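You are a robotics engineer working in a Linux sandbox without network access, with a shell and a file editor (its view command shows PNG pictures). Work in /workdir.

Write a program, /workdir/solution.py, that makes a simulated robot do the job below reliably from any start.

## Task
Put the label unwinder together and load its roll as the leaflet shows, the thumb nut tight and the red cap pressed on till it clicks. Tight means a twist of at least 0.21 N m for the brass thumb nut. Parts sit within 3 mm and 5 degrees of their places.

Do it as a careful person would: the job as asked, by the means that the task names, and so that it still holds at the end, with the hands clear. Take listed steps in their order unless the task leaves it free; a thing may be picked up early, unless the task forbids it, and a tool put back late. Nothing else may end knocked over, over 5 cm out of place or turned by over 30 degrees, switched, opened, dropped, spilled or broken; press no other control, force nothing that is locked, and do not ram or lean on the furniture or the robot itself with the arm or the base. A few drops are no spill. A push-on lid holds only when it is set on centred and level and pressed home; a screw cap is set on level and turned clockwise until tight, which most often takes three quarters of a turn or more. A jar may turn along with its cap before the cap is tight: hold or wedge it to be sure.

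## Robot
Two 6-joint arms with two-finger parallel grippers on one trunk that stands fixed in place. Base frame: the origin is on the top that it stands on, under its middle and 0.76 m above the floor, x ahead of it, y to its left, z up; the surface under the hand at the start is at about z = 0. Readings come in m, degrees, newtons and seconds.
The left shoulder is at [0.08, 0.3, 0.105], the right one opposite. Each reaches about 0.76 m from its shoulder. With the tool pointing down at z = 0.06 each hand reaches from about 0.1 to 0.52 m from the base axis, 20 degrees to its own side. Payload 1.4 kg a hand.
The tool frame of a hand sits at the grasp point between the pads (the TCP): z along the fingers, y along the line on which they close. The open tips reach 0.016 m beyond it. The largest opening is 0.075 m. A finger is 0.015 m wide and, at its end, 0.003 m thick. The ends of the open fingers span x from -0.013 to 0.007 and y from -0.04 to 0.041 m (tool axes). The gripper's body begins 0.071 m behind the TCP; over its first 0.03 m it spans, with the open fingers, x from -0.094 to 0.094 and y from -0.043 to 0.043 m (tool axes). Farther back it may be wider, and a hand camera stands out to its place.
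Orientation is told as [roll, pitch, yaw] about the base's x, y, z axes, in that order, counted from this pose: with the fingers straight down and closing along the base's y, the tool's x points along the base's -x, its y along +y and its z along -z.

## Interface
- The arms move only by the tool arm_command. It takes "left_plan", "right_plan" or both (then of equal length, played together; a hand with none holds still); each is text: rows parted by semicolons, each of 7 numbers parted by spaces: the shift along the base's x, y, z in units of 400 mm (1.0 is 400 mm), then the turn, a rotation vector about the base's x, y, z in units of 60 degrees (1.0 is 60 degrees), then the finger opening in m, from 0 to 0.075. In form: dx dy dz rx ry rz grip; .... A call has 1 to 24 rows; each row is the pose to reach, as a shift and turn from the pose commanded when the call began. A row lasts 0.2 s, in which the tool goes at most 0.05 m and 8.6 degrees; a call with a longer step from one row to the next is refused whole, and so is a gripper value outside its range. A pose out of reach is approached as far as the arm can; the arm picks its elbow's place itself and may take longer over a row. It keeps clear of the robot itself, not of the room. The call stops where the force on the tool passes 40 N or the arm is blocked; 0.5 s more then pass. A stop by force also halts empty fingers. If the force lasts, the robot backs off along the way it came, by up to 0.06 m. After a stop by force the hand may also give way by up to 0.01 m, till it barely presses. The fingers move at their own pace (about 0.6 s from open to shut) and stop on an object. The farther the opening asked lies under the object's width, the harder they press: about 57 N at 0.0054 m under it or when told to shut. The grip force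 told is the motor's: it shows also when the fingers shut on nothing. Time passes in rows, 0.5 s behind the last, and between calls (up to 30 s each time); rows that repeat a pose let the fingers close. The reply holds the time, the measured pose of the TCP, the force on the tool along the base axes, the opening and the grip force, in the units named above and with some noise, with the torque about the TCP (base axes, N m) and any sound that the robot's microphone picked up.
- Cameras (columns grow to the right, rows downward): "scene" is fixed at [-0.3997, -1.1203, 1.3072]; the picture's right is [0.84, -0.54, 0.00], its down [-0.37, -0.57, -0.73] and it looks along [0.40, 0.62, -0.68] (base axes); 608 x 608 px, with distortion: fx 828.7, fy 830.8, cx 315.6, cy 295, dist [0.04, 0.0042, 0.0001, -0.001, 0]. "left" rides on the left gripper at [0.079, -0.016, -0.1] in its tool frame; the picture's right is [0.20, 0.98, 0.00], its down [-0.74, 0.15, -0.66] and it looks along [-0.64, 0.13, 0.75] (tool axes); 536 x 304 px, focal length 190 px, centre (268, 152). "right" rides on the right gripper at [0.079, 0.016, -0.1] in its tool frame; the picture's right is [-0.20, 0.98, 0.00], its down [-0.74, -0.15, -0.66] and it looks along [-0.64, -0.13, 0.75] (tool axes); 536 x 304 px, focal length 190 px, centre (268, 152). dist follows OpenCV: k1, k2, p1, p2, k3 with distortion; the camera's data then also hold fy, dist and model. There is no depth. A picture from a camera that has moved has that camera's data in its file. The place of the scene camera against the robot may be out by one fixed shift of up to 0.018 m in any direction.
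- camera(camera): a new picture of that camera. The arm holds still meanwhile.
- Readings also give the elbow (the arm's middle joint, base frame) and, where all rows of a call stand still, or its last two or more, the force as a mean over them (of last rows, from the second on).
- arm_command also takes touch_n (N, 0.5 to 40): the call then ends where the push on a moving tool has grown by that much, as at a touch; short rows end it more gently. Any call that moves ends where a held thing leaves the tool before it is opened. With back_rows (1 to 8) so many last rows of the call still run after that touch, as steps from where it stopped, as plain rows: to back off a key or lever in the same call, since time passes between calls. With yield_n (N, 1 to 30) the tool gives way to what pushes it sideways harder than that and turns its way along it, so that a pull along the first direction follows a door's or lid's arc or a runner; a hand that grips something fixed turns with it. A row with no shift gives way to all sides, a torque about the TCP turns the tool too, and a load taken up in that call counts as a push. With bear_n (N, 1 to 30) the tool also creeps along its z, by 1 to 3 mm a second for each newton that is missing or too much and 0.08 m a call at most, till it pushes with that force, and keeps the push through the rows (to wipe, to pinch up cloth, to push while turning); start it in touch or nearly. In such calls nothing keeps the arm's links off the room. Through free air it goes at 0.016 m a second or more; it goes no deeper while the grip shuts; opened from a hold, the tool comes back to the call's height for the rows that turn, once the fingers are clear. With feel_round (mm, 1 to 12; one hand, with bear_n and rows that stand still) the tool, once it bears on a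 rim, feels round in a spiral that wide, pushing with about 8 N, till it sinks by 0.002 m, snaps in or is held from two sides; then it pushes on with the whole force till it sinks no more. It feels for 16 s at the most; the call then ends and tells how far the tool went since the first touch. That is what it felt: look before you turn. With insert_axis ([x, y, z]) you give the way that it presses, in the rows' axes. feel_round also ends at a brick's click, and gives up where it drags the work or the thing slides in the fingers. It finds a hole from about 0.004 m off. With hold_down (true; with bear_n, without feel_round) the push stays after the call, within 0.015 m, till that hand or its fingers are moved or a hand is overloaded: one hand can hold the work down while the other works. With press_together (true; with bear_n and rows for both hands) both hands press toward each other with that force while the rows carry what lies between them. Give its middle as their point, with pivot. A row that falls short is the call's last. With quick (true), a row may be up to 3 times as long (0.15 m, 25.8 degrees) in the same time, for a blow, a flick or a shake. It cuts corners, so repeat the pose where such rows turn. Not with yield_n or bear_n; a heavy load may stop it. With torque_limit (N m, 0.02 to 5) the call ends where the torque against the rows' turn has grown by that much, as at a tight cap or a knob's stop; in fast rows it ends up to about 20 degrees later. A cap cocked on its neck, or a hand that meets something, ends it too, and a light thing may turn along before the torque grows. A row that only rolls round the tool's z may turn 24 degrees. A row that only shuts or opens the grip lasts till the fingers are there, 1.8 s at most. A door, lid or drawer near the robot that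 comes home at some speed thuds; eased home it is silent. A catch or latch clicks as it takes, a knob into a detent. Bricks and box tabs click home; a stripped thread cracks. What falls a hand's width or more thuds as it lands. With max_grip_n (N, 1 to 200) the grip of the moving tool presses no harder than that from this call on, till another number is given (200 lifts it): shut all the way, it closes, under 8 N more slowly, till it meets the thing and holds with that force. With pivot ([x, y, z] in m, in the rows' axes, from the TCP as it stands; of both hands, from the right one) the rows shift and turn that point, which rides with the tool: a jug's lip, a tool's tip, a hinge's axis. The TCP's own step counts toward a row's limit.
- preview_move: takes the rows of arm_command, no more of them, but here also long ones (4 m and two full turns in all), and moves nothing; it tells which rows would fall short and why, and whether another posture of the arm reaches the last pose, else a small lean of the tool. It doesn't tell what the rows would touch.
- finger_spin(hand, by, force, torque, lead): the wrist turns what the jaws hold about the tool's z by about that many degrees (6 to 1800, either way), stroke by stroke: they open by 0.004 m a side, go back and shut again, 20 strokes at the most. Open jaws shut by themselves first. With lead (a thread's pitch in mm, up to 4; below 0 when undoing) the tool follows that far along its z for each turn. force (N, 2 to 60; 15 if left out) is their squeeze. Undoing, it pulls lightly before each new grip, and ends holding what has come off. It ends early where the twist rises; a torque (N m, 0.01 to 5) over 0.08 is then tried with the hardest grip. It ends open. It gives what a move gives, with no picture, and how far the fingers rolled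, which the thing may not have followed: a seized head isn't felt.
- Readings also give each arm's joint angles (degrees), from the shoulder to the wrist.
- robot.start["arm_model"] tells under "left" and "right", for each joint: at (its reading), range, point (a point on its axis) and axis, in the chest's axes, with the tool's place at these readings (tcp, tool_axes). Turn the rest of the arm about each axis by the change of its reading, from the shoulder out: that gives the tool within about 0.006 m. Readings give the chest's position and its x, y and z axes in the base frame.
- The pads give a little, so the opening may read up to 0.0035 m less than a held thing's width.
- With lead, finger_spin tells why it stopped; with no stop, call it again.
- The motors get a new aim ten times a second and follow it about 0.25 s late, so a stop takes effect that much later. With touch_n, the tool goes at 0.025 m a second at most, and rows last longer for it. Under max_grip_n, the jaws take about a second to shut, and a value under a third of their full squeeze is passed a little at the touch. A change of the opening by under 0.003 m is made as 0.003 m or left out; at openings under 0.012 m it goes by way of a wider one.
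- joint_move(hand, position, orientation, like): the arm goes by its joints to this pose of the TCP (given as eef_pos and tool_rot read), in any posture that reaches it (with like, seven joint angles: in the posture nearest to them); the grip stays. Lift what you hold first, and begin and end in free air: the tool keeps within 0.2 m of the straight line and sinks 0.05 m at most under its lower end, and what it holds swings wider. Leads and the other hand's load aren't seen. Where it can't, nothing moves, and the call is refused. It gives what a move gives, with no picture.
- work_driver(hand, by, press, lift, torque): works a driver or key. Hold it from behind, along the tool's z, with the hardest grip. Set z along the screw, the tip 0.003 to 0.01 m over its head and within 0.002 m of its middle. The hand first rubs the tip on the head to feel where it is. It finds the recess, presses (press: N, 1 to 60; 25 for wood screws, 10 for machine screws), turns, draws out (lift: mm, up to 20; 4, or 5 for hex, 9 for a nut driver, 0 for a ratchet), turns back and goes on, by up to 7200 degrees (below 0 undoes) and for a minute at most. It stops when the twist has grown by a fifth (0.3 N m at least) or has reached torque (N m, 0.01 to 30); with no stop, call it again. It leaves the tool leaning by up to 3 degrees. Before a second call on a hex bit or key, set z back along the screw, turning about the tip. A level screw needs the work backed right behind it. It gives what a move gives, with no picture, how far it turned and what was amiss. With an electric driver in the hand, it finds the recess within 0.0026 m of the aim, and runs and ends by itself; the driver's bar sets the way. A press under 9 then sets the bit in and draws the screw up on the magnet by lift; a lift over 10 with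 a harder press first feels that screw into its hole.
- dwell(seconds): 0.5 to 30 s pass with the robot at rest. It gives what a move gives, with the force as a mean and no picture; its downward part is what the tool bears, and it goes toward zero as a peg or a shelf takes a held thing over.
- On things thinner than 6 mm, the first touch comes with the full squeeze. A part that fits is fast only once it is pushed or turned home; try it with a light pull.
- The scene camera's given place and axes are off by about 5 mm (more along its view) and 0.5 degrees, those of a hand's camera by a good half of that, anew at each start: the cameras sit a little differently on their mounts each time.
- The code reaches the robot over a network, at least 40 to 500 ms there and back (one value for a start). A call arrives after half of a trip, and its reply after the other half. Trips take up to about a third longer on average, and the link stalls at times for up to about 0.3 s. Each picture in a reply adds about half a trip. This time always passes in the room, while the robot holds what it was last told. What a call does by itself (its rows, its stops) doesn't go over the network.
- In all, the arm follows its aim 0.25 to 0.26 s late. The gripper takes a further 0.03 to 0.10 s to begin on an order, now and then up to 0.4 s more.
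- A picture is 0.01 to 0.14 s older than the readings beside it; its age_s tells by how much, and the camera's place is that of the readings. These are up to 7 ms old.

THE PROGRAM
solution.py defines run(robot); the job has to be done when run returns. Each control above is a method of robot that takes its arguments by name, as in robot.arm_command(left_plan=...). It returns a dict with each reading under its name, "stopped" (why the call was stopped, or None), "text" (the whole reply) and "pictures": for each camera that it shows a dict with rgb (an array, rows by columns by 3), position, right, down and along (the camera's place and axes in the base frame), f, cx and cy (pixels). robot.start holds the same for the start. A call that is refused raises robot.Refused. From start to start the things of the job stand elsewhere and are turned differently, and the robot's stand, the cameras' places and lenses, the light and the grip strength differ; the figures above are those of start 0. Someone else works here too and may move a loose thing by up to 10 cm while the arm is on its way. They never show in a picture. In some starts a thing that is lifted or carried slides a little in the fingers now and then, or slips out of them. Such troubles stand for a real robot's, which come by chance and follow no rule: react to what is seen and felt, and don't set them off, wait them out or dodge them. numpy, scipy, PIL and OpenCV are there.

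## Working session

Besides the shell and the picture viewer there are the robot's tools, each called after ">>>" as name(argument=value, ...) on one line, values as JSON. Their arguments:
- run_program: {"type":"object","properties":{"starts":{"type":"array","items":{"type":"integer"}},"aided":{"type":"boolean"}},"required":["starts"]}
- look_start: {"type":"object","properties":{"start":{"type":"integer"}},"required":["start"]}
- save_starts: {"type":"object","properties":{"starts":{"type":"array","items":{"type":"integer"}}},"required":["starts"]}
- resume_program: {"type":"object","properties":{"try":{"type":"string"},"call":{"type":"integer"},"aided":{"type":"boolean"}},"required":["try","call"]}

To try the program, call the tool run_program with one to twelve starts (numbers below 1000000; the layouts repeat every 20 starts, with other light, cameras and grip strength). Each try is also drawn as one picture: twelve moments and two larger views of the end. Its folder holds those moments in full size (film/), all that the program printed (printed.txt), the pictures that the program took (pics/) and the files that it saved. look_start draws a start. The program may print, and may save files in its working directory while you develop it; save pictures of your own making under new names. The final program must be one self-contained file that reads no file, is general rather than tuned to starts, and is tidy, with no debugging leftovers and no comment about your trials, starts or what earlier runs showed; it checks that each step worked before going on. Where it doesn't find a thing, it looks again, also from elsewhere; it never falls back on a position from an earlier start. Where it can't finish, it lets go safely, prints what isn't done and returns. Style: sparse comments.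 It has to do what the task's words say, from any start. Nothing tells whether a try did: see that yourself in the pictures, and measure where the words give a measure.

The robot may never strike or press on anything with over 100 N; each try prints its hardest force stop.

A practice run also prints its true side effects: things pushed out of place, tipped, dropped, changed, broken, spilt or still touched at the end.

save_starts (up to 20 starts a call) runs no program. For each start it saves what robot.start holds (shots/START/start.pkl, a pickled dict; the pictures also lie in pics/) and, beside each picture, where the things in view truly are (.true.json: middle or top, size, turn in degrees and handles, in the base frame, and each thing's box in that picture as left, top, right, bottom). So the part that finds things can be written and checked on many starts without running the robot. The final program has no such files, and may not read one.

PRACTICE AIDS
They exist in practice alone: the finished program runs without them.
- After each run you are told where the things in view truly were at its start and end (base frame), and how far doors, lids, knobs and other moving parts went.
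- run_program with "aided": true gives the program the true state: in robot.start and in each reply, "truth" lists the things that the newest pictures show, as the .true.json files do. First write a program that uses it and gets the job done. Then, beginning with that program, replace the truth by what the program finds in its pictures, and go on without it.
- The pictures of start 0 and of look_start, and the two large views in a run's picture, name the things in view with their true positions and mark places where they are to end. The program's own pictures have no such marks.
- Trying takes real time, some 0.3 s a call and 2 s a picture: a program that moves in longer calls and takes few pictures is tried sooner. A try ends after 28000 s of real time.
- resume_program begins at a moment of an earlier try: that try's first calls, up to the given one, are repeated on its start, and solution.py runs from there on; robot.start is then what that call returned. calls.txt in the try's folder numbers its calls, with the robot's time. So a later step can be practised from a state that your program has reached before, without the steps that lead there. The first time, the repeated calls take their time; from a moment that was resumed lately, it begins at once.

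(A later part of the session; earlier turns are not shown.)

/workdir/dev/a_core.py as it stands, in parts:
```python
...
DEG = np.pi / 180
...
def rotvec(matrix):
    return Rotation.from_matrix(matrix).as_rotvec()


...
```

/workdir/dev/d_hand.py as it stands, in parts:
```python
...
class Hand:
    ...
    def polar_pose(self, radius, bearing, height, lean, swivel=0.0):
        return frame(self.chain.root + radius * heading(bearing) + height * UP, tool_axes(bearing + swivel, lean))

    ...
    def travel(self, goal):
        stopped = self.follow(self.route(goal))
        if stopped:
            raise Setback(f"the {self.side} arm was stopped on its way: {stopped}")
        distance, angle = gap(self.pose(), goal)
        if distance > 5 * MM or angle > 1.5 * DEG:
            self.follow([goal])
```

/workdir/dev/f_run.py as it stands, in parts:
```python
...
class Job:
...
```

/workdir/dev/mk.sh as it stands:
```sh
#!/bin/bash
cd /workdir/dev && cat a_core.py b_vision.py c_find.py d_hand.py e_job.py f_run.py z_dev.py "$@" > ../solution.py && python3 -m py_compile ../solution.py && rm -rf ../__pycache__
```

>>> resume_program(try="014_start1", call=391, aided=true)

```text
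start 1: the program ran to its end; ended at 684 s after 20 calls; force stops 0; side effects: none; picture: runs/015_start1/film.png
truly, at the start (base frame, m): unwinder base middle [0.215, -0.009, 0.053], turned -145.0 degrees; brake collar middle [0.288, -0.288, 0.01], turned -77.0 degrees; blue hub flange middle [0.31, 0.357, 0.017], turned -84.0 degrees; blank label roll middle [0.376, -0.272, 0.025], turned -77.0 degrees; orange top flange middle [0.437, 0.369, 0.013], turned -84.0 degrees; guide roller middle [0.401, -0.354, 0.029], turned -77.0 degrees; brass thumb nut middle [0.33, -0.36, 0.012], turned -77.0 degrees; red post cap middle [0.27, -0.359, 0.012], turned -77.0 degrees; flange tray middle [0.374, 0.363, 0.005], turned -84.0 degrees; unwinder parts tray middle [0.332, -0.324, 0.01], turned -77.0 degrees; status card middle [0.438, -0.535, 0.033], turned -90.0 degrees; done sign stand middle [0.499, -0.535, 0.026], turned -90.0 degrees; in-progress sign stand middle [0.299, -0.535, 0.026], turned -90.0 degrees; left end divider middle [0.495, 0.544, 0.045], turned -91.0 degrees; status card middle [0.652, 0.429, 0.033], turned -91.0 degrees; status card middle [0.238, -0.535, 0.033], turned -90.0 degrees
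truly, at the end (base frame, m): unwinder base middle [0.216, -0.01, 0.053], turned -145.0 degrees; blue hub flange middle [0.245, 0.011, 0.039], turned -162.0 degrees; blank label roll middle [0.246, 0.011, 0.05], turned -21.0 degrees; orange top flange middle [0.244, 0.011, 0.079], turned -155.0 degrees; guide roller middle [0.4, -0.354, 0.029], turned -81.0 degrees; brass thumb nut middle [0.244, 0.01, 0.096], turned 39.0 degrees; red post cap middle [0.27, -0.359, 0.012], turned -77.0 degrees; unwinder parts tray middle [0.332, -0.324, 0.01], turned -77.0 degrees; status card middle [0.438, -0.535, 0.033], turned -90.0 degrees; done sign stand middle [0.499, -0.535, 0.026], turned -90.0 degrees; flange tray middle [0.374, 0.363, 0.005], turned -84.0 degrees; in-progress sign stand middle [0.299, -0.535, 0.026], turned -90.0 degrees; status card middle [0.238, -0.535, 0.033], turned -90.0 degrees; spare lane divider middle [0.515, -0.625, 0.045], turned -90.0 degrees; status card middle [0.638, -0.535, 0.033], turned -90.0 degrees; spare lane divider middle [0.515, -0.675, 0.045], turned -90.0 degrees
0 [ 0.3984 -0.3553  0.0517] F [-1.  -0.1 -0.8] M [-0.03 -0.02 -0.01] 0.0208 [0.4, -0.354, 0.031] 0 ([0.332, -0.324, 0.01], 0)
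1 [ 0.398  -0.3554  0.0544] F [-0.6  0.3 -0.9] M [0.   0.   0.03] 0.0208 [0.4, -0.354, 0.034] 0 ([0.332, -0.324, 0.01], 0)
2 [ 0.3986 -0.3553  0.0586] F [-0.9  0.1 -1.1] M [-0.02 -0.02 -0.01] 0.0208 [0.401, -0.354, 0.038] 0 ([0.332, -0.324, 0.01], 0)
3 [ 0.3985 -0.3552  0.0614] F [ 0.8 -0.2 -0.7] M [ 0.   -0.03  0.02] 0.0208 [0.401, -0.354, 0.041] 1 ([0.332, -0.324, 0.01], 0)
4 [ 0.399  -0.3551  0.0653] F [-0.5 -0.3 -0.2] M [0.02 0.   0.01] 0.0208 [0.401, -0.354, 0.045] 1 ([0.332, -0.324, 0.01], 0)
#11 arm_command {} t 677.3 F [-1.7, -0.4, -0.9] M [-0.01, -0.06, 0.01] op 0.0 13.0 STOP stopped in row 3 (right hand): the held thing left the tool; the commanded pose is now the measured one []
5 [ 0.3983 -0.3547  0.0733] F [-1.7 -0.4 -0.9] M [-0.01 -0.06  0.01] 0.0 [0.4, -0.354, 0.029] 0 ([0.332, -0.324, 0.01], 0)
6 [ 0.3975 -0.3548  0.0749] F [-0.1  0.3  0. ] M [ 0.02 -0.05  0.02] 0.0 [0.4, -0.354, 0.029] 0 ([0.332, -0.324, 0.01], 0)
7 [ 0.3979 -0.3552  0.0787] F [0.3 0.1 0.1] M [ 0.01 -0.02 -0.01] 0.0 [0.4, -0.354, 0.029] 0 ([0.332, -0.324, 0.01], 0)
8 [ 0.3973 -0.3549  0.0822] F [-0.3  0.1 -0.7] M [-0.01 -0.05  0.01] 0.0 [0.4, -0.354, 0.029] 0 ([0.332, -0.324, 0.01], 0)
9 [ 0.398  -0.3549  0.086 ] F [ 0.3  0.3 -0.2] M [-0.02  0.01  0.01] 0.0 [0.4, -0.354, 0.029] 0 ([0.332, -0.324, 0.01], 0)
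cpu 1.073201599
```

```bash
cd /workdir/dev && cat > x8.py <<'EOF'


def experiment(robot):
    job = Job(robot); R = job.right; out = []
    R.travel(R.polar_pose(.24, 0, .15, 5 * DEG)); now = R.posture.read
    radii = np.arange(.22, .06, -.007)[:23]
    for z in (.025, .05, .08, .12, .15):
        for lean in (0, 12, 25):
            line = []
            for sw in (0, 30, -30, 60, -60, 85):
                reads = [R.polar_pose(r, 0, z, lean * DEG, sw * DEG) for r in radii]
                rows = [np.r_[(q[:3, 3] - now[:3, 3]) / 0.4, rotvec(q[:3, :3] @ now[:3, :3].T) / (60 * DEG), .05] for q in reads]
                o = robot.r.preview_move(right_plan="; ".join(" ".join(f"{v:.5f}" for v in row) for row in rows))
                out.append((z, lean, sw, o['text']))
    pickle.dump((radii, out), open('prev.pkl', 'wb')); print(out[0][3]); print(out[-1][3])
EOF
./mk.sh x8.py; cd ../runs/014_start1; python3 -c "
import cv2
cv2.imwrite('/tmp/m.png',cv2.resize(cv2.imread('fit_430_base.jpg'),None,fx=.6,fy=.6,interpolation=cv2.INTER_AREA))"
```

```text
(no output)
```

>>> run_program(starts=[12], aided=true)

```text
start 12: the program ran to its end; ended at 19 s after 92 calls; force stops 0; side effects: none; picture: runs/016_start12/film.png
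truly, at the start (base frame, m): unwinder base middle [0.229, -0.216, 0.053], turned 60.0 degrees; brake collar middle [0.231, -0.566, 0.01], turned -83.0 degrees; blue hub flange middle [0.318, 0.094, 0.017], turned -72.0 degrees; blank label roll middle [0.321, -0.559, 0.025], turned -83.0 degrees; orange top flange middle [0.44, 0.132, 0.013], turned -72.0 degrees; guide roller middle [0.337, -0.643, 0.029], turned -83.0 degrees; brass thumb nut middle [0.266, -0.642, 0.012], turned -83.0 degrees; red post cap middle [0.206, -0.634, 0.012], turned -83.0 degrees; left end divider middle [0.445, 0.294, 0.045], turned -91.0 degrees; status card middle [0.188, -0.785, 0.033], turned -90.0 degrees; flange tray middle [0.379, 0.113, 0.005], turned -72.0 degrees; in-progress sign stand middle [0.249, -0.785, 0.026], turned -90.0 degrees; unwinder parts tray middle [0.271, -0.606, 0.01], turned -83.0 degrees; status card middle [0.602, 0.179, 0.033], turned -91.0 degrees; tall carton middle [0.317, 0.545, 0.143], turned -97.0 degrees; pending sign stand middle [0.663, 0.178, 0.026], turned -91.0 degrees
truly, at the end (base frame, m): unwinder base middle [0.229, -0.216, 0.053], turned 60.0 degrees; brake collar middle [0.231, -0.566, 0.01], turned -83.0 degrees; blue hub flange middle [0.318, 0.094, 0.017], turned -72.0 degrees; blank label roll middle [0.321, -0.559, 0.025], turned -83.0 degrees; orange top flange middle [0.44, 0.132, 0.013], turned -72.0 degrees; guide roller middle [0.337, -0.643, 0.029], turned -83.0 degrees; brass thumb nut middle [0.266, -0.642, 0.012], turned -83.0 degrees; left end divider middle [0.445, 0.294, 0.045], turned -91.0 degrees; label unwinder leaflet middle [0.469, -0.255, 0.133], turned -96.0 degrees; flange tray middle [0.379, 0.113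, 0.005], turned -72.0 degrees; status card middle [0.602, 0.179, 0.033], turned -91.0 degrees; tall carton middle [0.317, 0.545, 0.143], turned -97.0 degrees; pending sign stand middle [0.663, 0.178, 0.026], turned -91.0 degrees; flat carton middle [0.623, 0.506, 0.053], turned -100.0 degrees; brown-taped carton middle [0.61, 0.544, 0.195], turned -93.0 degrees; unwinder parts tray middle [0.271, -0.606, 0.01], turned -83.0 degrees
right hand would fall short: row 10, 11, 12, 13, 14, 15, 16, 17, 18, 19, 20, 21, 22, 23 (row 10: the arm would meet the robot's body; short by 0.005 m and 0.0 degrees; no clear posture reaches the last pose from here)
right hand would fall short: row 10, 11, 12, 13, 14, 15, 16, 17, 18, 19, 20, 21, 22, 23 (row 10: joint 4 at its end (1 is at the shoulder); short by 0.009 m and 0.0 degrees; no clear posture reaches the last pose from here)
cpu 0.597197605
```

View /tmp/m.png

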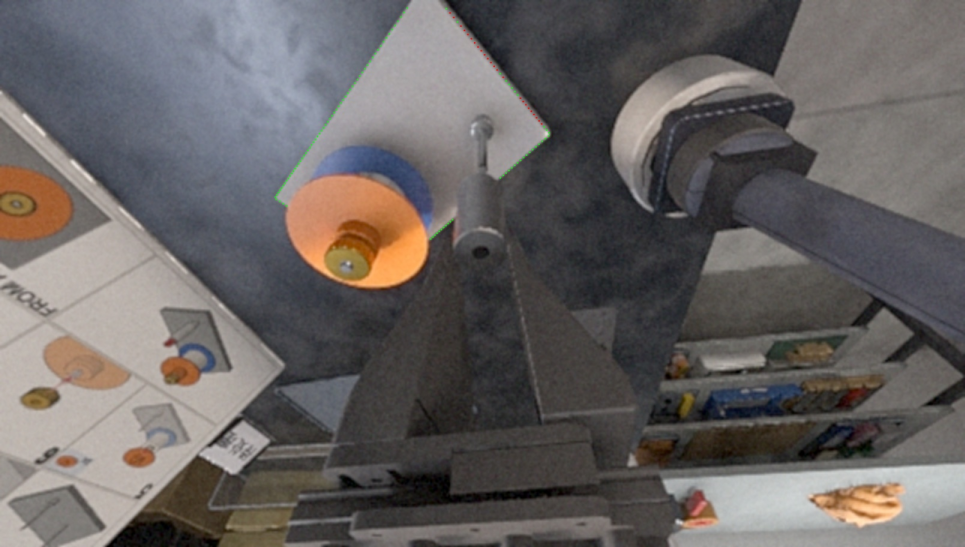

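```bash
cd /workdir/dev && ls -la . && wc -l *.py && cat mk.sh brief.sh x0.py && cat a_core.py
```

```text
total 260
drwxr-xr-x 3 agent agent  4096 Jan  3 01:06 .
drwxr-xr-x 7 agent agent  4096 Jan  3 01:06 ..
-rw-r--r-- 1 agent agent  7392 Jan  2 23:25 a_core.py
-rw-r--r-- 1 agent agent 13808 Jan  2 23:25 b_vision.py
-rw-r--r-- 1 agent agent  2759 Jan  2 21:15 ba.py
-rwxr-xr-x 1 agent agent   296 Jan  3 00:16 brief.sh
-rw-r--r-- 1 agent agent  7572 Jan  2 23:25 c_find.py
-rw-r--r-- 1 agent agent  7472 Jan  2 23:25 d_hand.py
-rw-r--r-- 1 agent agent  3344 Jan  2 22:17 dimfit.py
-rw-r--r-- 1 agent agent   974 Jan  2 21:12 e1.py
-rw-r--r-- 1 agent agent  1895 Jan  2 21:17 e2.py
-rw-r--r-- 1 agent agent  2183 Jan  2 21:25 e3.py
-rw-r--r-- 1 agent agent   856 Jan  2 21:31 e4.py
-rw-r--r-- 1 agent agent  9606 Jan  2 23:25 e_job.py
-rw-r--r-- 1 agent agent  2175 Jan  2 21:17 exp_lib.py
-rw-r--r-- 1 agent agent 21758 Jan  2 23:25 f_run.py
-rw-r--r-- 1 agent agent  1953 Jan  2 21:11 kin.py
-rwxr-xr-x 1 agent agent   191 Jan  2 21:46 mk.sh
-rw-r--r-- 1 agent agent   580 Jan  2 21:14 mont.py
-rw-r--r-- 1 agent agent  1588 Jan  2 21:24 off.py
drwxr-xr-x 2 agent agent  4096 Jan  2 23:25 old
-rw-r--r-- 1 agent agent  1018 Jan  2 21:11 reach.py
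-rw-r--r-- 1 agent agent   461 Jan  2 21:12 reach2.py
-rw-r--r-- 1 agent agent   833 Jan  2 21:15 t1.py
-rw-r--r-- 1 agent agent  1404 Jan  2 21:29 t10.py
-rw-r--r-- 1 agent agent  2443 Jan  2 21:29 t11.py
-rw-r--r-- 1 agent agent   880 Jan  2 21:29 t12.py
-rw-r--r-- 1 agent agent   519 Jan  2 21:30 t13.py
-rw-r--r-- 1 agent agent   968 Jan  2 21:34 t14.py
-rw-r--r-- 1 agent agent  1249 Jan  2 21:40 t15.py
-rw-r--r-- 1 agent agent  1437 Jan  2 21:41 t16.py
-rw-r--r-- 1 agent agent   550 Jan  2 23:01 t17.py
-rw-r--r-- 1 agent agent  3048 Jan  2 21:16 t2.py
-rw-r--r-- 1 agent agent   788 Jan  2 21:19 t3.py
-rw-r--r-- 1 agent agent  1228 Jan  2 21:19 t4.py
-rw-r--r-- 1 agent agent   218 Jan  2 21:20 t5.py
-rw-r--r-- 1 agent agent   939 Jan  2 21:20 t6.py
-rw-r--r-- 1 agent agent  2349 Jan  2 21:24 t7.py
-rw-r--r-- 1 agent agent  1464 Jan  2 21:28 t8.py
-rw-r--r-- 1 agent agent  2204 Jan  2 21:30 t9.py
-rw-r--r-- 1 agent agent   907 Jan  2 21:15 vis.py
-rw-r--r-- 1 agent agent    46 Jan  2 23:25 x0.py
-rw-r--r-- 1 agent agent   488 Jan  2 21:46 x1.py
-rw-r--r-- 1 agent agent  1867 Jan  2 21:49 x2.py
-rw-r--r-- 1 agent agent  1299 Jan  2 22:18 x3.py
-rw-r--r-- 1 agent agent  1496 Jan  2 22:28 x4.py
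-rw-r--r-- 1 agent agent   918 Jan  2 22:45 x5.py
-rw-r--r-- 1 agent agent  1621 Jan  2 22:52 x6.py
-rw-r--r-- 1 agent agent   443 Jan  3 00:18 x7.py
-rw-r--r-- 1 agent agent   804 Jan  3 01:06 x8.py
-rw-r--r-- 1 agent agent  5555 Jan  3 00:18 z_dev.py
   202 a_core.py
   284 b_vision.py
    51 ba.py
   128 c_find.py
   163 d_hand.py
    49 dimfit.py
    17 e1.py
    35 e2.py
    39 e3.py
    20 e4.py
   180 e_job.py
    37 exp_lib.py
   483 f_run.py
    40 kin.py
     9 mont.py
    30 off.py
    18 reach.py
    12 reach2.py
    17 t1.py
    26 t10.py
    38 t11.py
    16 t12.py
    13 t13.py
    18 t14.py
    17 t15.py
    25 t16.py
    12 t17.py
    53 t2.py
    17 t3.py
    18 t4.py
     6 t5.py
    16 t6.py
    34 t7.py
    20 t8.py
    36 t9.py
    18 vis.py
     4 x0.py
     9 x1.py
    40 x2.py
    23 x3.py
    25 x4.py
    16 x5.py
    28 x6.py
     8 x7.py
    15 x8.py
    93 z_dev.py
  2458 total
#!/bin/bash
cd /workdir/dev && cat a_core.py b_vision.py c_find.py d_hand.py e_job.py f_run.py z_dev.py "$@" > ../solution.py && python3 -m py_compile ../solution.py && rm -rf ../__pycache__
#!/bin/bash
# usage: brief.sh run
grep -E "Setback|plan |spots|height |low |idle|nut [0-9]|heard|STOP [^N]|feel_round|Not done|assembled|Traceback|Error|re 99" /workdir/runs/$1/printed.txt | sed -E 's/ tilt \[.*F/ F/; s/.insert_axis.: \[[^]]*\]//; s/; the commanded pose.*//' | cut -c1-${2:-170}


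def experiment(robot):
    Job(robot).run()
"""Assembles the label unwinder: collar, blue flange, roll, orange flange, thumb nut, roller, cap.

The arms' readings are off by degrees, so every hand picture feeds one filter that tracks the joint
errors, the camera mounts and the places of all things from their edges.
"""
from collections import namedtuple
from contextlib import suppress

import cv2
import numpy as np
from scipy.ndimage import gaussian_filter1d
from scipy.spatial import ConvexHull
from scipy.spatial.transform import Rotation

MM = 0.001
DEG = np.pi / 180
UP = np.array([0.0, 0.0, 1.0])
JOINTS = [0, 1, 3, 4, 5, 6]

PLATE_HALF = np.array([0.1, 0.06])
PLATE_TOP = 0.014
TRAY_FLOOR = 0.004
SPINDLE = np.array([-0.035, 0.0, 0.107])
POST = np.array([0.0688, -0.0204, 0.087])
FOOT_TOP = 0.026


class Setback(Exception):
    """A step that did not work."""


def rot(vector):
    return cv2.Rodrigues(np.asarray(vector, float))[0]


def rotvec(matrix):
    return Rotation.from_matrix(matrix).as_rotvec()


def frame(position=(0, 0, 0), axes=None):
    pose = np.eye(4)
    pose[:3, 3] = position
    if axes is not None:
        pose[:3, :3] = axes
    return pose


def inverse(pose):
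    return frame(-pose[:3, 3] @ pose[:3, :3], pose[:3, :3].T)


def apply(pose, points):
    return np.asarray(points) @ pose[:3, :3].T + pose[:3, 3]


def about(point, vector):
    axes = rot(vector)
    return frame(point - axes @ point, axes)


def unit(vectors):
    return vectors / (np.linalg.norm(vectors, axis=-1, keepdims=True) + 1e-12)


def heading(angle):
    return np.array([np.cos(angle), np.sin(angle), 0.0])


def wrap(angle):
    return (angle + np.pi) % (2 * np.pi) - np.pi


def tool_axes(yaw, lean=0.0, roll=0.0):
    """Fingers down, their tips leaning towards the heading yaw."""
    return rot(UP * yaw) @ rot([0, -lean, 0]) @ rot([roll, 0, 0]) @ np.diag([-1.0, 1.0, -1.0])


class Belief:
    """One Gaussian over all that is estimated."""

    def __init__(self):
        self.mean = np.zeros(0)
        self.cov = np.zeros((0, 0))

    def add(self, sigma, mean=0.0):
        old, new = len(self.mean), len(sigma)
        self.mean = np.pad(self.mean, (0, new))
        self.cov = np.pad(self.cov, (0, new))
        index = np.arange(old, old + new)
        self.reset(index, mean, sigma)
        return index

    def reset(self, index, mean, sigma):
        self.mean[index] = mean
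        self.cov[index, :] = 0
        self.cov[:, index] = 0
        self.cov[index, index] = np.square(sigma)

    def loosen(self, index, sigma):
        self.cov[index, index] += np.square(sigma)

    def fade(self, index, keep, sigma):
        self.mean[index] *= keep
        self.cov[index, :] *= keep[:, None]
        self.cov[:, index] *= keep
        self.loosen(index, sigma * np.sqrt(1 - keep ** 2))

    def sigma(self, index):
        return np.sqrt(self.cov[index, index])


class Chain:
    """The arm's nominal kinematics."""

    def __init__(self, start, side):
        model = start["arm_model"][side]
        chest = frame(start["chest position"], np.array(start["chest axes"], float).T)
        self.zero = np.array(model["at"])[JOINTS] * DEG
        self.limits = np.array(model["range"])[JOINTS] * DEG
        self.points = apply(chest, np.array(model["point"])[JOINTS])
        self.axes = unit(np.array(model["axis"])[JOINTS] @ chest[:3, :3].T)
        self.tool = chest @ frame(model["tcp"], rot(rotvec(np.array(model["tool_axes"]).T)))
        self.root = self.points[0] * [1, 1, 0]

    def forward(self, angles):
        pose, points, axes = np.eye(4), [], []
        for point, axis, change in zip(self.points, self.axes, angles - self.zero):
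            points.append(apply(pose, point))
            axes.append(pose[:3, :3] @ axis)
            pose = pose @ about(point, axis * change)
        return pose @ self.tool, np.array(points), np.array(axes)

    def polar(self, position):
        offset = position[:2] - self.root[:2]
        return np.hypot(*offset), np.arctan2(offset[1], offset[0])

    def solve(self, goal, margin=3 * DEG):
        """Joint angles for the pose, and whether they reach it with that margin to the joints' limits."""
        bearing = self.polar(goal[:3, 3])[1]
        yaw = np.arctan2(-goal[0, 1], goal[1, 1])
        angles = np.array([bearing * self.axes[0, 2], 0.3, 1.4, 1.3, np.pi / 2, wrap(yaw - bearing) * self.axes[5, 2]])
        low, high = self.limits[:, 0] + margin, self.limits[:, 1] - margin
        low[2] = 20 * DEG
        for _ in range(10):
            pose, points, axes = self.forward(angles)
            error = np.r_[goal[:3, 3] - pose[:3, 3], rotvec(goal[:3, :3] @ pose[:3, :3].T)]
            if np.abs(error).max() < 5e-4:
                return angles, True
            jacobian = np.vstack([np.cross(axes, pose[:3, 3] - points).T, axes.T])
            step = np.linalg.solve(jacobian.T @ jacobian + 1e-6 * np.eye(6), jacobian.T @ error)
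            angles = np.clip(angles + step / max(1.0, np.abs(step).max() / 0.5), low, high)
        return angles, False


class Posture:
    """A read tool pose with the joint axes about which its errors act."""

    def __init__(self, chain, angles, read):
        self.angles, self.read = angles, read
        _, self.points, self.axes = chain.forward(angles)
        weight_at = apply(read, [-0.04, 0, -0.12])
        self.levers = np.sum(self.axes * np.cross(weight_at - self.points, -UP), axis=1)


class ArmErrors:
    """The arm's stand, joint offsets, sag under gravity and play, and the camera's mount."""

    PLAY = np.array([0.1, 0.06, 0.05, 0.06, 0.06, 0.1]) * DEG

    def __init__(self, belief, side):
        self.belief = belief
        sign = 1.0 if side == "right" else -1.0
        along = [-0.6431, -0.133 * sign, 0.7542]
        right = [-0.2026 * sign, 0.9793, 0.0]
        axes = rot(rotvec(np.array([right, np.cross(along, right), along]).T))
        self.nominal_mount = frame([0.0786 + 0.0004 * sign, 0.0162 * sign, -0.1004], axes)
        self.offset = belief.add(np.array([0.4, 0.6, 0.5, 2.2, 1.5, 2.0]) * DEG,
                                 np.array([0, 0.4, 0, 0.5, 0, 0]) * DEG)
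        self.sag = belief.add(np.array([0, 1, 1, 5, 3, 0]) * DEG, np.array([0, 0.6, 0.3, 2, 0, 0]) * DEG)
        self.play = belief.add(self.PLAY)
        self.mount = belief.add([1.6 * MM] * 3 + [0.3 * DEG] * 3)
        self.stand = belief.add([9 * MM, 4 * MM, 2 * MM, 0.3 * DEG, 0.3 * DEG], [0, 0, 0, 0, -0.5 * DEG])
        self.index = np.r_[self.offset, self.sag, self.play, self.mount, self.stand]
        self.last_angles = None

    def moved_to(self, angles):
        if self.last_angles is not None:
            keep = 0.9 * np.exp(-np.abs(angles - self.last_angles) / (10 * DEG))
            self.belief.fade(self.play, keep, self.PLAY)
        self.last_angles = angles

    def tool(self, posture, x):
        pose = frame(x[self.stand[:3]]) @ about(posture.points[0], np.r_[x[self.stand[3:]], 0])
        errors = x[self.offset] + x[self.play] + x[self.sag] * posture.levers
        for point, axis, error in zip(posture.points, posture.axes, errors):
            pose = pose @ about(point, axis * error)
        return pose @ posture.read

    def camera(self, x):
        """The camera in the tool frame."""
        shift, turn = x[self.mount[:3]], x[self.mount[3:]]
        return frame(self.nominal_mount[:3, 3] + shift, rot(turn) @ self.nominal_mount[:3, :3])
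```

```bash
cd /workdir/dev && cat b_vision.py
```

```text
class Outline:
    """Points on a thing's edges. Polarity 1 is brighter inside, -1 darker inside, 0 either."""

    def __init__(self):
        self.pieces = []

    def add(self, points, tangents, polarity=0, bias=0.2):
        count = len(points)
        self.pieces.append((points, unit(np.broadcast_to(tangents, (count, 3))), np.full(count, polarity),
                            np.full(count, bias), np.full(count, len(self.pieces))))

    def line(self, start, end, step=2 * MM, **kind):
        start, end = np.asarray(start, float), np.asarray(end, float)
        count = max(2, int(np.linalg.norm(end - start) / step))
        self.add(start + np.outer((np.arange(count) + 0.5) / count, end - start), end - start, **kind)

    def arc(self, centre, radius, middle=0.0, half=np.pi, **kind):
        count = int(np.clip(2 * half * radius / (1.5 * MM), 10, 72))
        angles = middle + half * (2 * (np.arange(count) + 0.5) / count - 1)
        radial = np.c_[np.cos(angles), np.sin(angles), np.zeros(count)]
        self.add(centre + radius * radial, np.cross(UP, radial), **kind)

    def cylinder(self, axis, radius, low, high, eye):
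        offset = eye[:2] - axis[:2]
        facing = np.arctan2(offset[1], offset[0])
        half = np.arccos(min(1.0, radius / max(np.hypot(*offset), 1e-6)))
        foot, top = np.r_[axis[:2], low], np.r_[axis[:2], high]
        self.arc(top, radius, facing + np.pi, np.pi - half)
        if half > 0.3 and high - low > 5 * MM:
            self.arc(top, radius, facing, half, bias=0.4)
            self.arc(foot, radius, facing, half, bias=0.4)
            for sign in (1, -1):
                side = radius * heading(facing + sign * half)
                self.line(foot + side + 2 * MM * UP, top + side - 2 * MM * UP, bias=0.3)
        elif half > 0.3:
            self.arc(top, radius, facing, half, bias=0.8)

    def arrays(self):
        return [np.concatenate(column) for column in zip(*self.pieces)]


class Thing:
    """A rigid thing that lies in the room, sits on another thing or is held by a hand."""

    def __init__(self, belief, name):
        self.belief, self.name = belief, name
        self.index = belief.add(np.zeros(6))
        self.parent, self.anchor = None, None
        self.lost, self.only_seen_from = True, None

    def put(self, anchor, shift, tilt=0.0, spin=0.0, parent=None):
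        self.parent, self.anchor = parent, anchor
        self.lost, self.only_seen_from = False, None
        self.belief.reset(self.index, 0.0, np.r_[np.broadcast_to(shift, 3), tilt, tilt, spin])

    def local(self, x):
        return self.anchor @ frame(x[self.index[:3]], rot(x[self.index[3:]]))

    def pose(self, x=None):
        x = self.belief.mean if x is None else x
        return self.local(x) if self.parent is None else self.parent.pose(x) @ self.local(x)

    def position(self):
        return self.pose()[:3, 3]

    def confirmed(self):
        return not self.lost and self.only_seen_from is None

    def variables(self):
        return np.r_[self.index, self.parent.index] if isinstance(self.parent, Thing) else self.index


class Part(Thing):
    """Coaxial cylinders (radius, bottom, top), with the origin in the middle of the underside."""

    def __init__(self, belief, name, sections, bore, tint, seat, gripped=0, grip_bottom=0):
        super().__init__(belief, name)
        self.tint, self.seat, self.home = tint, seat, None
        self.solids = [(np.zeros(2), *(np.array(section) * MM)) for section in sections]
        self.bore = bore * MM
        self.radius, self.height = self.solids[0][1], self.solids[-1][3]
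        self.width, self.grip_bottom = 2 * self.solids[gripped][1], grip_bottom * MM

    def looks_right(self, colour):
        """Whether the colours' ratios of red and of blue to green lie in the part's ranges."""
        ratios = np.log((colour[..., [0, 2]] + 5) / (colour[..., [1]] + 5))
        low, high = np.array(self.tint).T
        return ((ratios > low) & (ratios < high)).all(axis=-1)

    def outline(self, eye):
        outline = Outline()
        for solid in self.solids:
            outline.cylinder(*solid, eye)
        if self.bore:
            outline.arc(self.height * UP, self.bore, polarity=-1, bias=0.4)
        return outline


class Base(Thing):
    solids = [(SPINDLE[:2], 3.8 * MM, PLATE_TOP, SPINDLE[2]),
              (POST[:2], 8 * MM, PLATE_TOP, FOOT_TOP),
              (POST[:2], 2.8 * MM, FOOT_TOP, POST[2])]
    corners = np.c_[PLATE_HALF * [[-1, -1], [1, -1], [1, 1], [-1, 1]], np.full(4, PLATE_TOP)]

    def outline(self, eye):
        outline = Outline()
        for start, end in zip(self.corners, np.roll(self.corners, -1, axis=0)):
            side_shows = (eye - start) @ np.cross(end - start, UP) > 0
            outline.line(start, end, step=3 * MM, polarity=1, bias=0.4 if side_shows else 0.12)
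        return outline

    def at(self, peg, height):
        return apply(self.pose(), np.r_[peg[:2], height])

    def distance(self, points):
        """How far the points lie outside the plate."""
        outside = np.abs(apply(inverse(self.pose()), points)[..., :2]) - PLATE_HALF
        return np.linalg.norm(np.maximum(outside, 0), axis=-1)


FINGER = np.array([[x, y, z] for x, z, thick in [(-7, 12, 2), (5, 12, 2), (8, 5, 3), (-15, 1, 3), (9, -25, 9),
                                                 (10, -66, 25), (-62, -66, 25)] for y in (0, thick)]) * MM
FINGER_FACES = ConvexHull(FINGER).equations


def behind_cylinder(points, eye, axis, radius, low, high):
    """Whether the sight lines from the points to the eye pass through an upright cylinder."""
    ray = eye - points
    rise = np.where(np.abs(ray[:, 2]) < 1e-9, 1e-9, ray[:, 2])
    ends = np.sort(np.c_[low - points[:, 2], high - points[:, 2]] / rise[:, None], axis=1)
    first, last = np.maximum(ends[:, 0], 0), np.minimum(ends[:, 1], 1)
    offset = points[:, :2] - axis
    nearest = np.clip(-np.sum(offset * ray[:, :2], axis=1) / np.sum(ray[:, :2] ** 2, axis=1), first, last)
    return (first < last) & (np.linalg.norm(offset + nearest[:, None] * ray[:, :2], axis=1) < radius)


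def behind_fingers(points, eye, opening, margin):
    """The same for the two fingers, in the tool frame."""
    hidden = np.zeros(len(points), bool)
    for sign in (1, -1):
        start, end = (np.atleast_2d(p) * [1, sign, 1] - [0, opening / 2, 0] for p in (points, eye))
        out_start, out_end = (p @ FINGER_FACES[:, :3].T + FINGER_FACES[:, 3] - margin for p in (start, end))
        cross = out_start / (out_start - out_end + 1e-12)
        enter = np.where(out_start > 0, np.where(out_end > 0, 2, cross), 0).max(axis=1)
        leave = np.where(out_end > 0, cross, 1).min(axis=1)
        hidden |= enter < leave
    return hidden


class Shot:
    """A hand camera's picture with the readings that go with it."""

    BODY_ROW = 228

    def __init__(self, picture, hand):
        self.hand, self.opening = hand, hand.opening
        self.rgb = np.asarray(picture["rgb"], np.float32)
        self.focal, self.centre = picture["f"], np.array([picture["cx"], picture["cy"]], float)
        axes = rot(rotvec(np.array([picture[key] for key in ("right", "down", "along")]).T))
        read = frame(picture["position"], axes) @ inverse(hand.errors.nominal_mount)
        self.posture = Posture(hand.chain, hand.angles, read)

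    def camera(self, x):
        return self.hand.errors.tool(self.posture, x) @ self.hand.errors.camera(x)

    def view(self, thing, x):
        """The thing's pose in the camera's frame."""
        if thing.parent is self.hand:
            return inverse(self.hand.errors.camera(x)) @ thing.local(x)
        return inverse(self.camera(x)) @ thing.pose(x)

    def pixels(self, points):
        return points[..., :2] / np.maximum(points[..., 2:], 1e-3) * self.focal + self.centre

    def sample(self, pixels, image=None):
        grid = (pixels - 0.5).astype(np.float32)
        return cv2.remap(self.rgb if image is None else image, grid[..., 0], grid[..., 1], cv2.INTER_LINEAR,
                         borderMode=cv2.BORDER_REPLICATE)

    def clear(self, points, x, margin=2 * MM):
        """Whether points in the camera's frame are in the picture and not behind the hand."""
        pixels = self.pixels(points)
        inside = (points[:, 2] > 0.02) & (pixels > 2.5).all(axis=1) & (pixels[:, 0] < self.rgb.shape[1] - 2.5)
        mount = self.hand.errors.camera(x)
        return inside & (pixels[:, 1] < self.BODY_ROW) & ~behind_fingers(
            apply(mount, points), mount[:3, 3], self.opening, margin)

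    def find_edges(self, pixels, normals, polarity, reach):
        """Offsets along the normals to the likeliest edges, and their strengths."""
        step = 0.5
        along = np.arange(-np.ceil(reach) - 2, np.ceil(reach) + 2.1, step)
        grid = pixels[:, None] + along[:, None] * normals[:, None]
        sideways = normals[:, None, ::-1] * [-1, 1]
        profile = sum(self.sample(grid + k * sideways) for k in (-1, 0, 1)) / 3
        slope = gaussian_filter1d(profile, 1.3, axis=1, order=1, mode="nearest") / step
        strength = np.where(polarity[:, None] == 0, np.sqrt(np.mean(slope ** 2, axis=2)),
                            -polarity[:, None] * slope.mean(axis=2))
        middle = strength[:, 1:-1]
        peak = (middle >= strength[:, :-2]) & (middle > strength[:, 2:]) & (np.abs(along[1:-1]) <= reach + 0.5)
        rating = np.where(peak, middle * np.exp(-(along[1:-1] / reach) ** 2), 0)
        rows, best = np.arange(len(pixels)), rating.argmax(axis=1) + 1
        before, top, after = (strength[rows, best + k] for k in (-1, 0, 1))
        offset = along[best] + step * np.clip((before - after) / (2 * (before - 2 * top + after) - 1e-9), -1, 1)
        return offset, np.where(rating.max(axis=1) > 0, top, 0)


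class Trace:
    """A thing's visible edge points in one picture and where the picture has them."""

    def __init__(self, shot, thing, others, x, reach):
        self.shot, self.thing = shot, thing
        view = shot.view(thing, x)
        columns = thing.outline(inverse(view)[:3, 3]).arrays()
        points = apply(view, columns[0])
        seen = shot.clear(points, x, -0.7 * MM if thing.parent is shot.hand else 2 * MM)
        for other in others:
            to_other = inverse(shot.view(other, x))
            grow = -0.3 * MM if other is thing else 1.2 * MM
            for axis, radius, low, high in other.solids:
                seen &= ~behind_cylinder(apply(to_other, points), to_other[:3, 3], axis, radius + grow,
                                         low + 0.2 * MM, high - 0.2 * MM)
        self.share = seen.mean()
        self.points, tangents, polarity, self.bias, self.group = (column[seen] for column in columns)
        pixels = shot.pixels(points[seen])
        direction = unit(shot.pixels(apply(view, self.points + tangents * 1e-4)) - pixels)
        self.normals = direction[:, ::-1] * [-1, 1]
        offset, self.strength = (shot.find_edges(pixels, self.normals, polarity, reach) if seen.any()
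                                 else np.zeros((2, 0)))
        self.found = pixels + offset[:, None] * self.normals

    def misses(self, x):
        pixels = self.shot.pixels(apply(self.shot.view(self.thing, x), self.points))
        return np.sum((self.found - pixels) * self.normals, axis=1)

    def support(self, x):
        """The share of the visible points that lie on an edge."""
        good = (np.abs(self.misses(x)) < 0.9) & (self.strength > 2)
        return good.mean() if len(good) >= 12 else 0.0

    def normal_equations(self, x, index, reach):
        misses = self.misses(x)
        jacobian = np.zeros((len(misses), len(index)))
        for column, variable in enumerate(index):
            nudged = x.copy()
            nudged[variable] += 1e-6
            jacobian[:, column] = (misses - self.misses(nudged)) / 1e-6
        variance = 0.3 ** 2 + (2.5 / np.maximum(self.strength, 0.1)) ** 2 + (reach / 8) ** 2
        weight = (self.strength > 1.5) / variance / (1 + (misses / max(0.6, reach / 3)) ** 2)
        table = np.c_[jacobian, misses]
        moments = table.T @ (table * weight[:, None])
        for group in np.unique(self.group):
            # All points of one edge share an unknown bias, which is taken out here.
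            rows = self.group == group
            total = weight[rows] @ table[rows]
            moments -= np.outer(total, total) / (weight[rows].sum() + 1 / self.bias[rows][0] ** 2)
        return moments[:-1, :-1], moments[:-1, -1]


class Fit:
    """The update of the belief that fits a thing's outline to a picture."""

    def __init__(self, belief, shot, thing, others, reach, guess=None):
        self.belief = belief
        index = np.r_[shot.hand.errors.index, thing.variables()]
        prior, x = belief.cov[np.ix_(index, index)], belief.mean if guess is None else guess
        reaches = [reach]
        while reaches[-1] > 1.6:
            reaches.append(max(1.5, reaches[-1] * 0.65))
        for reach in reaches + [1.5]:
            self.trace = Trace(shot, thing, others, x, reach)
            for _ in range(2):
                information, pull = self.trace.normal_equations(x, index, reach)
                pull = pull + information @ (x - belief.mean)[index]
                shrink = np.linalg.inv(np.eye(len(index)) + information @ prior)
                x = belief.mean + belief.cov[:, index] @ shrink @ pull
        self.x = x
        self.cov = belief.cov - belief.cov[:, index] @ shrink @ information @ belief.cov[index]
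        self.surprise = float(np.sqrt(max(0.0, (shrink @ pull) @ prior @ (shrink @ pull))))
        self.support, self.share = self.trace.support(x), self.trace.share

    def accept(self):
        self.belief.mean, self.belief.cov = self.x.copy(), (self.cov + self.cov.T) / 2
```

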